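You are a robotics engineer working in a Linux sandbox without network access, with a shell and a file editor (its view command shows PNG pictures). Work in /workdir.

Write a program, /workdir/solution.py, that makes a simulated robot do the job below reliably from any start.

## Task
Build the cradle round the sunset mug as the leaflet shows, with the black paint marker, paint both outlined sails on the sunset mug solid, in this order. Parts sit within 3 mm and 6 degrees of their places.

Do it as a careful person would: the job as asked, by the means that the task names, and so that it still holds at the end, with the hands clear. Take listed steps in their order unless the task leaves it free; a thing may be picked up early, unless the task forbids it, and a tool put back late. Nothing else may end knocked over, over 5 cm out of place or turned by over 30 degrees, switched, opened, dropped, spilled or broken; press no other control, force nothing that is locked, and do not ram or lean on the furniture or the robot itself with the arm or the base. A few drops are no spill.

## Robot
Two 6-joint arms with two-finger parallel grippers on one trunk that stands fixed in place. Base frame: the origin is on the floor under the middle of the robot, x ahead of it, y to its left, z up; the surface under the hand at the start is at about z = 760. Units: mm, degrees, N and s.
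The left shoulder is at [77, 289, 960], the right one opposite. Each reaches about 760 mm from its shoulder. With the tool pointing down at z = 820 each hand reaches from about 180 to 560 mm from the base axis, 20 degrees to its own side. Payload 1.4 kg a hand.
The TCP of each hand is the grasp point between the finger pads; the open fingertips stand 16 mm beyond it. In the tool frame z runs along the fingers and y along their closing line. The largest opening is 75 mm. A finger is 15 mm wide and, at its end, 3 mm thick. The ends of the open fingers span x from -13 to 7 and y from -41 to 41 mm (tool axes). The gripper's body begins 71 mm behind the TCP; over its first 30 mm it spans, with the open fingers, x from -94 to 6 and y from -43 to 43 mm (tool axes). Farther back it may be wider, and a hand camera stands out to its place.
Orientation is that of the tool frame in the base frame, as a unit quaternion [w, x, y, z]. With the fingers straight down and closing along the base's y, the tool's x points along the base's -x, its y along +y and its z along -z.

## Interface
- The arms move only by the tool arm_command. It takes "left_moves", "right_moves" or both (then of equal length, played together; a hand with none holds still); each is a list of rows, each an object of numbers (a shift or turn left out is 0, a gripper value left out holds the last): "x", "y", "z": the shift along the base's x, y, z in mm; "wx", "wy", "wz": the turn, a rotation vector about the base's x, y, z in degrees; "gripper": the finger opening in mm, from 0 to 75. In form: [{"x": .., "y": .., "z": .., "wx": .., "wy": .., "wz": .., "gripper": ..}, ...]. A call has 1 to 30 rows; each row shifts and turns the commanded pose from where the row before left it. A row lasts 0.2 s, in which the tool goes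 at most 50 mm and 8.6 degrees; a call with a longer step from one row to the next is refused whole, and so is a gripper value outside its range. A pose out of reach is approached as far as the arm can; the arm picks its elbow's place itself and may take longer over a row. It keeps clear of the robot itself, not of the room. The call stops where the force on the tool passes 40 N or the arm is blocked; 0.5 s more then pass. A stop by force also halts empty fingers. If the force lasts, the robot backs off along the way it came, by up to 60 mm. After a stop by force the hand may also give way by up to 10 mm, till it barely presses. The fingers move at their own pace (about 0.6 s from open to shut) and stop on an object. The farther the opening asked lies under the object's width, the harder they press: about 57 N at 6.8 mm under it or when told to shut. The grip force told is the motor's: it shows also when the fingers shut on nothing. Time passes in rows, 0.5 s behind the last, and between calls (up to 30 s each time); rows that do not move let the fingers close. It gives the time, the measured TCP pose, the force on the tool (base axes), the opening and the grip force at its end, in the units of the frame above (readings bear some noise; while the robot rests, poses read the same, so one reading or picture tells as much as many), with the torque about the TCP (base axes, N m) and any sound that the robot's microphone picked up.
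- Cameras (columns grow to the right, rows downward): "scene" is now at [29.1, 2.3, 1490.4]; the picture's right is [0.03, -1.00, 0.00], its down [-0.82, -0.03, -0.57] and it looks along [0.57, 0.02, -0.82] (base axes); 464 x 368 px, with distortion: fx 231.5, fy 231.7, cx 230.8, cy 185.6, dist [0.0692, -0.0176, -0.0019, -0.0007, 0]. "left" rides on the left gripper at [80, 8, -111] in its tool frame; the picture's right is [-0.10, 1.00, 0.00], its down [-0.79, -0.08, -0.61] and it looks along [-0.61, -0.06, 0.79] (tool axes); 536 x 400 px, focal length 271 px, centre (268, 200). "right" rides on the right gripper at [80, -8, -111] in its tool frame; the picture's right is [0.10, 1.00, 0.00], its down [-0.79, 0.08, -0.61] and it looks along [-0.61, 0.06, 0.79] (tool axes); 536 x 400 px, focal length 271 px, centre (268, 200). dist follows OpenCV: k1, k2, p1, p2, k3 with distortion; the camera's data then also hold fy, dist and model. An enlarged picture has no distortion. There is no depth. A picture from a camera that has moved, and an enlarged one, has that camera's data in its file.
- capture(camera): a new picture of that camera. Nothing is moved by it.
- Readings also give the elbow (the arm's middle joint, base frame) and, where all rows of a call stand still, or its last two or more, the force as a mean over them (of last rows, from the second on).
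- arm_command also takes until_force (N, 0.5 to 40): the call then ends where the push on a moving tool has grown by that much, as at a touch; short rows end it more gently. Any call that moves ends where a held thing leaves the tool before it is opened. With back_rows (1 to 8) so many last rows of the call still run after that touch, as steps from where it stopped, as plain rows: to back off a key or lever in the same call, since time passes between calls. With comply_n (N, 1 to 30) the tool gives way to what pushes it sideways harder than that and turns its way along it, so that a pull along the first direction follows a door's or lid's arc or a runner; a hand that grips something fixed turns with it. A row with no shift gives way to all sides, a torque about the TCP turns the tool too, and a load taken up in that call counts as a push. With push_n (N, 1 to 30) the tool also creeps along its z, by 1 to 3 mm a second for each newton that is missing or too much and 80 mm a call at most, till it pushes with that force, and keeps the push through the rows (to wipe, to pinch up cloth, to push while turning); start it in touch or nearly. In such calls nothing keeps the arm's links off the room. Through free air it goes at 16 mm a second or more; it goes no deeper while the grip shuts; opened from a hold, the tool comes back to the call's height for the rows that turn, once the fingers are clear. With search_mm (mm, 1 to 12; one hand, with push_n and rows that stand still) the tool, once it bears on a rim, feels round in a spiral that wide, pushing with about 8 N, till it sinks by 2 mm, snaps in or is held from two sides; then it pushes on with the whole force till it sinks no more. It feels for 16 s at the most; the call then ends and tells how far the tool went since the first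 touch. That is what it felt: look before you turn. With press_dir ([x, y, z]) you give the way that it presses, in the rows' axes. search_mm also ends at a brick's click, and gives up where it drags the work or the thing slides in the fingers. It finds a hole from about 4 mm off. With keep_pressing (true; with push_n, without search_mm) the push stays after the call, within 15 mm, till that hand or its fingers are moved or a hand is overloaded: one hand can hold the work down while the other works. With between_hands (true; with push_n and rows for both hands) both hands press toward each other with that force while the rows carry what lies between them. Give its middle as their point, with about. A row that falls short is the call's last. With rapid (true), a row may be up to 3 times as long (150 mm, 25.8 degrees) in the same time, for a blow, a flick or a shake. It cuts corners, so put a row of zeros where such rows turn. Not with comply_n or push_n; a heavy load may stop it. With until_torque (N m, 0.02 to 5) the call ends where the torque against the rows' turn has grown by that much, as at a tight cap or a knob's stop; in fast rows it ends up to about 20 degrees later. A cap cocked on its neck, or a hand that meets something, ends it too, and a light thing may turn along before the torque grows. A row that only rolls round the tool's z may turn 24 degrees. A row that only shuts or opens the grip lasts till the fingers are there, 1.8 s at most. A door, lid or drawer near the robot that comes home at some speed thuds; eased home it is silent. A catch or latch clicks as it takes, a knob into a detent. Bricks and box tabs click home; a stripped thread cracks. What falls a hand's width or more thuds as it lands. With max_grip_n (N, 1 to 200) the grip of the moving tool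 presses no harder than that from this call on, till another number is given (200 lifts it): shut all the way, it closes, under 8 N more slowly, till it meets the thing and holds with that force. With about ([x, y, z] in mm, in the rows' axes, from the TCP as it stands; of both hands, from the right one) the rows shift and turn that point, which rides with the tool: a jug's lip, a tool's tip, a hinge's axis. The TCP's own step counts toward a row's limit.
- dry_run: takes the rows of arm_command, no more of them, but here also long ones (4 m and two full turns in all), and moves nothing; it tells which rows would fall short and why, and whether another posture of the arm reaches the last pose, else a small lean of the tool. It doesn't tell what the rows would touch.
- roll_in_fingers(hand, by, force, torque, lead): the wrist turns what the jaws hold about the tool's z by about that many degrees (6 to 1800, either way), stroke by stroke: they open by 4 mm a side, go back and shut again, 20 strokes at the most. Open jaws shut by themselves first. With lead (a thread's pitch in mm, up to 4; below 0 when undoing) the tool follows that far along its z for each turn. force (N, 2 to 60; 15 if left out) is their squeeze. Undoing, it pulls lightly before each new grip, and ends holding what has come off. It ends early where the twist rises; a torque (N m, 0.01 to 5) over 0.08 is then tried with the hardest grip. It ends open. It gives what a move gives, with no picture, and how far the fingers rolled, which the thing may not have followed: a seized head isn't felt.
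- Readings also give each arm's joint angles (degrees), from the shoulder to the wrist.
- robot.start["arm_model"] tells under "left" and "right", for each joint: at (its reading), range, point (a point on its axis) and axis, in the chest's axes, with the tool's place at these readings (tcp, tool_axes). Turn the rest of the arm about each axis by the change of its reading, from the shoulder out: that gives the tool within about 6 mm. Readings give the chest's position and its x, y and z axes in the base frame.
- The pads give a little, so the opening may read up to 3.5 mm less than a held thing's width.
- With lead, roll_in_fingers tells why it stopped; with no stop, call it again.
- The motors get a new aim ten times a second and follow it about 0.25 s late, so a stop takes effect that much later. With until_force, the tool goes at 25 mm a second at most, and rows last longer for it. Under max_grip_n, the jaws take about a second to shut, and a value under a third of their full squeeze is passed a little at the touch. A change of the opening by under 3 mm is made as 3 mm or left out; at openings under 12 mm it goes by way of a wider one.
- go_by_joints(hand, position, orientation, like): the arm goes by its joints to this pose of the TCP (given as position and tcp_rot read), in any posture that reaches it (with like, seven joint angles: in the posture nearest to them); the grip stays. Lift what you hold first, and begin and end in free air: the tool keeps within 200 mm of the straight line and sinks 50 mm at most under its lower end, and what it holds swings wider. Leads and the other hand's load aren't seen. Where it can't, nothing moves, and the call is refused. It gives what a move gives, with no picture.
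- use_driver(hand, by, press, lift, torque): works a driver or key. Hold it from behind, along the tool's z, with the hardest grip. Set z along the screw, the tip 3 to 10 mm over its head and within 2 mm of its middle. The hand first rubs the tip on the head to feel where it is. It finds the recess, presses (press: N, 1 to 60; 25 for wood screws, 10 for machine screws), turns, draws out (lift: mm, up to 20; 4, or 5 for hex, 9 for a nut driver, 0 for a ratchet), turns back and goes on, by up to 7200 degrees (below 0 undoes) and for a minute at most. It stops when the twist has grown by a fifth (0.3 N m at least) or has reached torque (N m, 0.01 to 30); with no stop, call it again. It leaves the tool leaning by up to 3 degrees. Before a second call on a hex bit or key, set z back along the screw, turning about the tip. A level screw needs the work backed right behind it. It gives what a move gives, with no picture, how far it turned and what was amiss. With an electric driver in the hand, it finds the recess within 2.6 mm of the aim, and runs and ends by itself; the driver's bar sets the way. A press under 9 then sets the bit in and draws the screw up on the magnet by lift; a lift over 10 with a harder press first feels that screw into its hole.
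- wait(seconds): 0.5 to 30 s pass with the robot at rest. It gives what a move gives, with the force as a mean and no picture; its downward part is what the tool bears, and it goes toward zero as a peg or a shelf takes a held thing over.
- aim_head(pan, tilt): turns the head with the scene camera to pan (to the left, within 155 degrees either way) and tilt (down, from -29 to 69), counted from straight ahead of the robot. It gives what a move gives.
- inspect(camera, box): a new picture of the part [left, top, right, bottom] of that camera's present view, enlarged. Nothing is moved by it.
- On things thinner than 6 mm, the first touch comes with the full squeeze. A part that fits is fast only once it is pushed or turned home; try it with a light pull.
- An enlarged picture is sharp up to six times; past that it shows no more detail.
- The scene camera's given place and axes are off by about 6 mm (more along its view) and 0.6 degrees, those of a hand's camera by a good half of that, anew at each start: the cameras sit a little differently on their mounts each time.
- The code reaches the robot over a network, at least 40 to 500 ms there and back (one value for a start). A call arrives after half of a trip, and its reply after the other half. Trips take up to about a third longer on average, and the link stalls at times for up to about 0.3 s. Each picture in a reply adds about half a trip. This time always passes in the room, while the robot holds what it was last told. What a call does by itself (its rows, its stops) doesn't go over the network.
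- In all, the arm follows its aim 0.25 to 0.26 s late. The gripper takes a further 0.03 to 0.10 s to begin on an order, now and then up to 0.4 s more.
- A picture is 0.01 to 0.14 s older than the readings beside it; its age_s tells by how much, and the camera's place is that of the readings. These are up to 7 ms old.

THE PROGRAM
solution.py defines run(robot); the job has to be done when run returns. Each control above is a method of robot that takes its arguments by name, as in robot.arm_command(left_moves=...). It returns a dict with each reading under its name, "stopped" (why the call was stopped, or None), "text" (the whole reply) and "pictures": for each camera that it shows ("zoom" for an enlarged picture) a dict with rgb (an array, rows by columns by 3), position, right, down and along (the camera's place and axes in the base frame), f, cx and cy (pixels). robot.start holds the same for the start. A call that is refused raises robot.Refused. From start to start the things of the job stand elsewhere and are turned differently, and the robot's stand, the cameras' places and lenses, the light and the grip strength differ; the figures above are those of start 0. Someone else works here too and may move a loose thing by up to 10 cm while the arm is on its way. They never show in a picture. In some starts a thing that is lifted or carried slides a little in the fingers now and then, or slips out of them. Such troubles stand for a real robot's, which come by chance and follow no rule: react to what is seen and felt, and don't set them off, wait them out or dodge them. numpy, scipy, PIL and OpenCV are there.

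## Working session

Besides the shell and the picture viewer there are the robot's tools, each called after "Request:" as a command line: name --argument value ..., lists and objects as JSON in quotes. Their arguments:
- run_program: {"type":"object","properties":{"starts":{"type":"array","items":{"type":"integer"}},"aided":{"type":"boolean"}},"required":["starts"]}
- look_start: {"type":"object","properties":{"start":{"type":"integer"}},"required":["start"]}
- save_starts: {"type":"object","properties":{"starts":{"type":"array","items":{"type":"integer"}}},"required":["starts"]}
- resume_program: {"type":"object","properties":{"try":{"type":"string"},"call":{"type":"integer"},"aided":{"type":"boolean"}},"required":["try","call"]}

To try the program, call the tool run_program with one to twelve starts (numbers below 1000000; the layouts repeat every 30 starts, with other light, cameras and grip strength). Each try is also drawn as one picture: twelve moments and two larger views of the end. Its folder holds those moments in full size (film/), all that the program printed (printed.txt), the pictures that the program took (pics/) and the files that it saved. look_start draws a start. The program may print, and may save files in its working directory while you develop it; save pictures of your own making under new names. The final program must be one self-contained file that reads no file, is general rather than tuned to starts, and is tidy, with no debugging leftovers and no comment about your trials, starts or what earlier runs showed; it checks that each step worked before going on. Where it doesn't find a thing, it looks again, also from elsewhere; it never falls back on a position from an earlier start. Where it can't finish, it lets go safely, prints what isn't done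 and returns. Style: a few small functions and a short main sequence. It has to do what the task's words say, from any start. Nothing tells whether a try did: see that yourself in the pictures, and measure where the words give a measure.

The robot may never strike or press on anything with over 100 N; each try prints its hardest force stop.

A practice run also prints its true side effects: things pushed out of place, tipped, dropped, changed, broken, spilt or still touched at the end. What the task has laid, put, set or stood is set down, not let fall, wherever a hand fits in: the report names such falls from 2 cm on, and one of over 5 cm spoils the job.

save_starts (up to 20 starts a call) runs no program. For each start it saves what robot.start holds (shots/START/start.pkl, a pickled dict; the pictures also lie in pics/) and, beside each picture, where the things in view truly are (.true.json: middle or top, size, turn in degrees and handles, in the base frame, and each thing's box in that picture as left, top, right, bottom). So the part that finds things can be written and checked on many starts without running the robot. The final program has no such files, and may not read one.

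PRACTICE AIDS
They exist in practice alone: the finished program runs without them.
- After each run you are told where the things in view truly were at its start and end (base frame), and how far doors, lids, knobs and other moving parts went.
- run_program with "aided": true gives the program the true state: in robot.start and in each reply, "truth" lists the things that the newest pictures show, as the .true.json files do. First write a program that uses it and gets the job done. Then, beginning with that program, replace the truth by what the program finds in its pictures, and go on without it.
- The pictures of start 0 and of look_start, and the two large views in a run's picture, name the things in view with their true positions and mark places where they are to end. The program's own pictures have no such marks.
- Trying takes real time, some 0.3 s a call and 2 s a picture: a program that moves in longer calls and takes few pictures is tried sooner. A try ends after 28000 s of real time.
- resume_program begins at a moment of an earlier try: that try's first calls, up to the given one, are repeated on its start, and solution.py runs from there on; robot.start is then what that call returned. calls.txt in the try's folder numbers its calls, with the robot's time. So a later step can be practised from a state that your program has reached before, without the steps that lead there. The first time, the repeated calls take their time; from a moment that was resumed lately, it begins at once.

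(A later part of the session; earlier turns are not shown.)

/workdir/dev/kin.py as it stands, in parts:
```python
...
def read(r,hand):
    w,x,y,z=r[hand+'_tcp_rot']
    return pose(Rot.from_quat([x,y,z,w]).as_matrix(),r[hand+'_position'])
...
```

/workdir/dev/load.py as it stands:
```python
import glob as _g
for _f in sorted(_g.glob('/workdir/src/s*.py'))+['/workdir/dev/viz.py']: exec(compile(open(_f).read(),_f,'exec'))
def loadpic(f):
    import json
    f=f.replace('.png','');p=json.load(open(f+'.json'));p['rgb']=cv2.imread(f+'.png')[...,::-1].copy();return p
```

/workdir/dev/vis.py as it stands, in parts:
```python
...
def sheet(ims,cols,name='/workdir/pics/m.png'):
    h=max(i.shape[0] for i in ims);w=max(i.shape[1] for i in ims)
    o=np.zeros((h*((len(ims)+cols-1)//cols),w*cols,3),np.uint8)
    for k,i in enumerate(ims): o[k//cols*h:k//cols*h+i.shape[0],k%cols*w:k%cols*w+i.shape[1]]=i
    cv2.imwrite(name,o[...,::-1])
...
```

View /workdir/pics/m67.png

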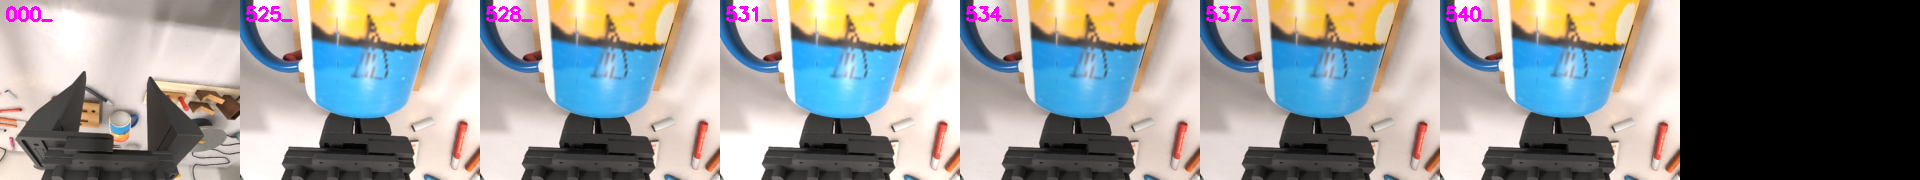

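```bash
cd /workdir/dev && cat > t104.py <<'E'
exec(open('load.py').read())
import glob
n=lambda f:int(f.split('/')[-1].split('_')[0])
F=sorted(glob.glob('/workdir/runs/065_start254/pics/*.json'),key=n)
F=[f for f in F if 20<n(f)<260 and 'true' not in f];print(len(F))
F=F[::max(1,-(-len(F)//56))];L=[]
for f in F:
    im=cv2.resize(loadpic(f[:-5])['rgb'],(240,180),interpolation=cv2.INTER_AREA);cv2.putText(im,f.split('/')[-1][:4],(5,20),0,.6,(255,0,255),2);L.append(im)
while len(L)%8: L.append(L[0]*0)
sheet(L,8,name='/workdir/pics/m68.png')
E
python t104.py; cd ..; md5sum solution.py runs/065_start254/solution.py; grep -n "open(\|pickle\|imwrite\|truth\|\.save(" solution.py
```

```text
90
a046301c20bc3a132721c2a1438226fb  solution.py
a046301c20bc3a132721c2a1438226fb  runs/065_start254/solution.py
```

View /workdir/pics/m68.png

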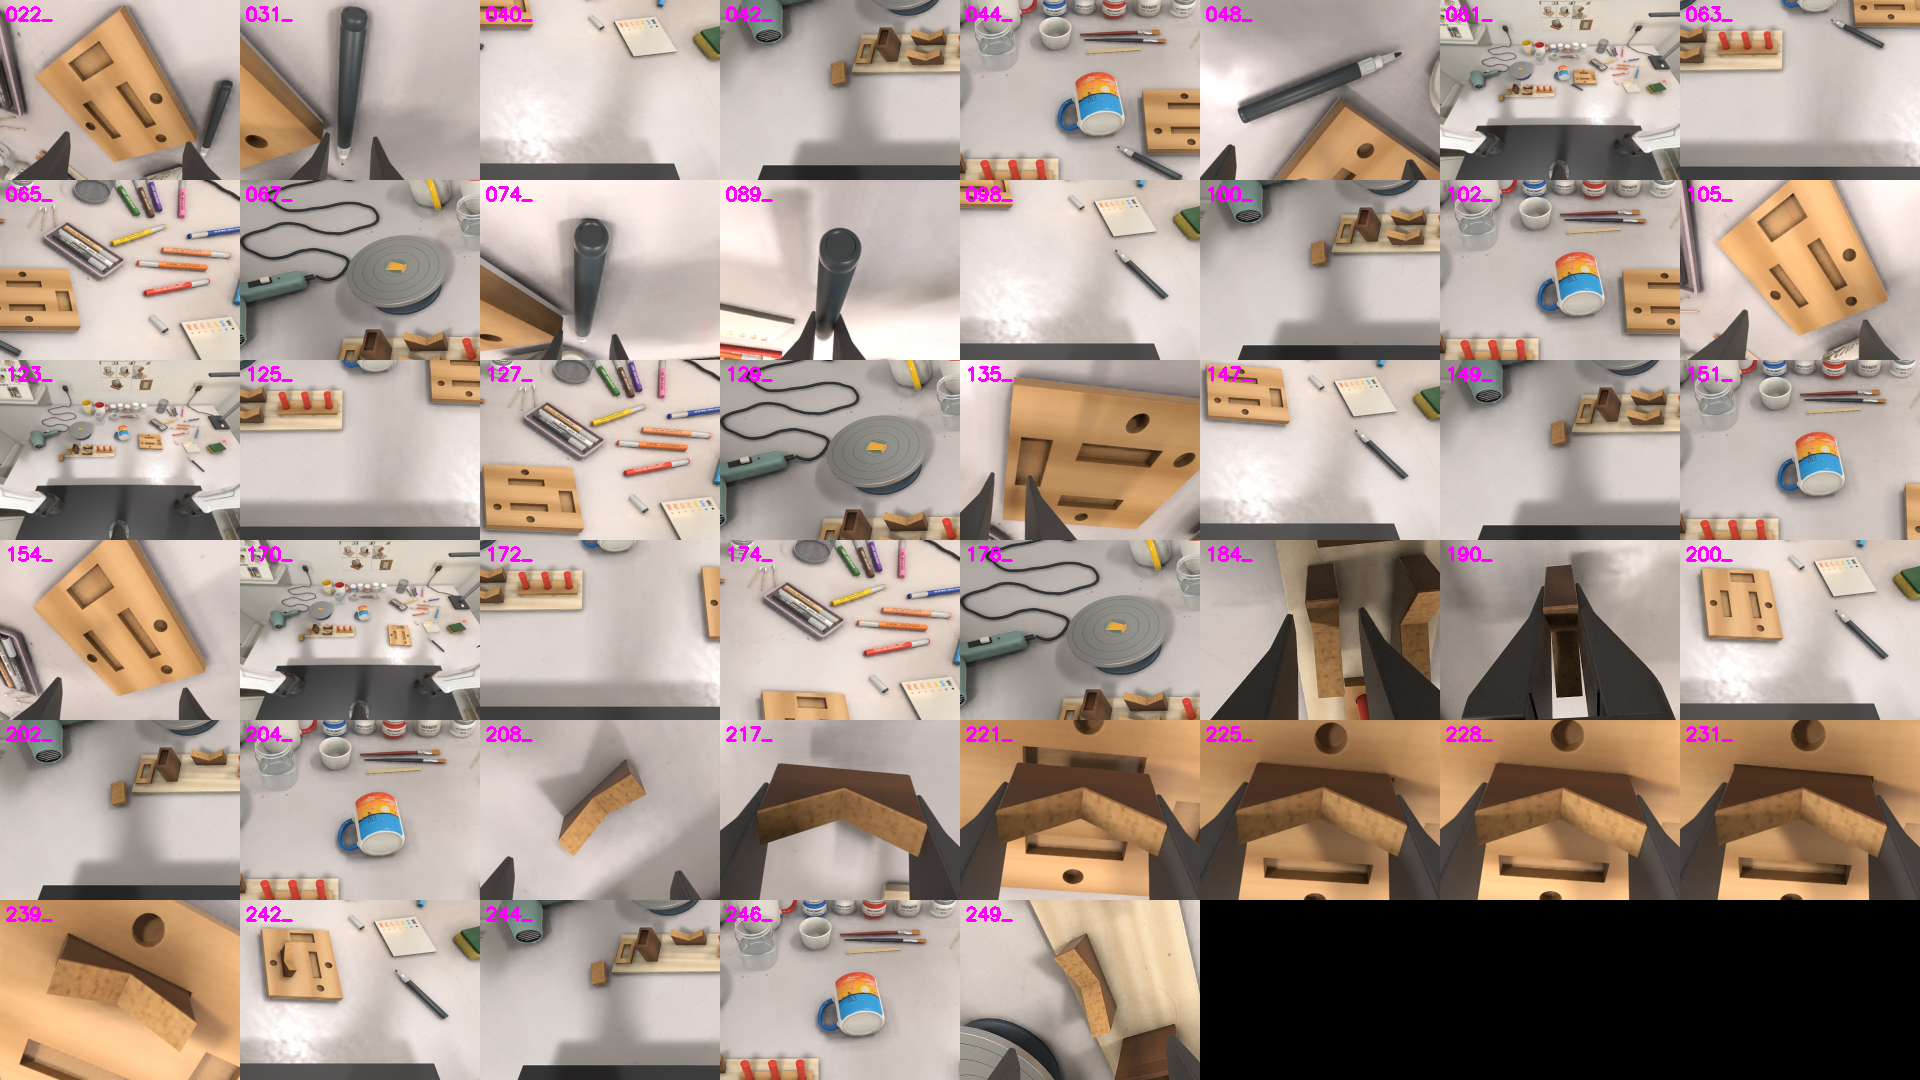

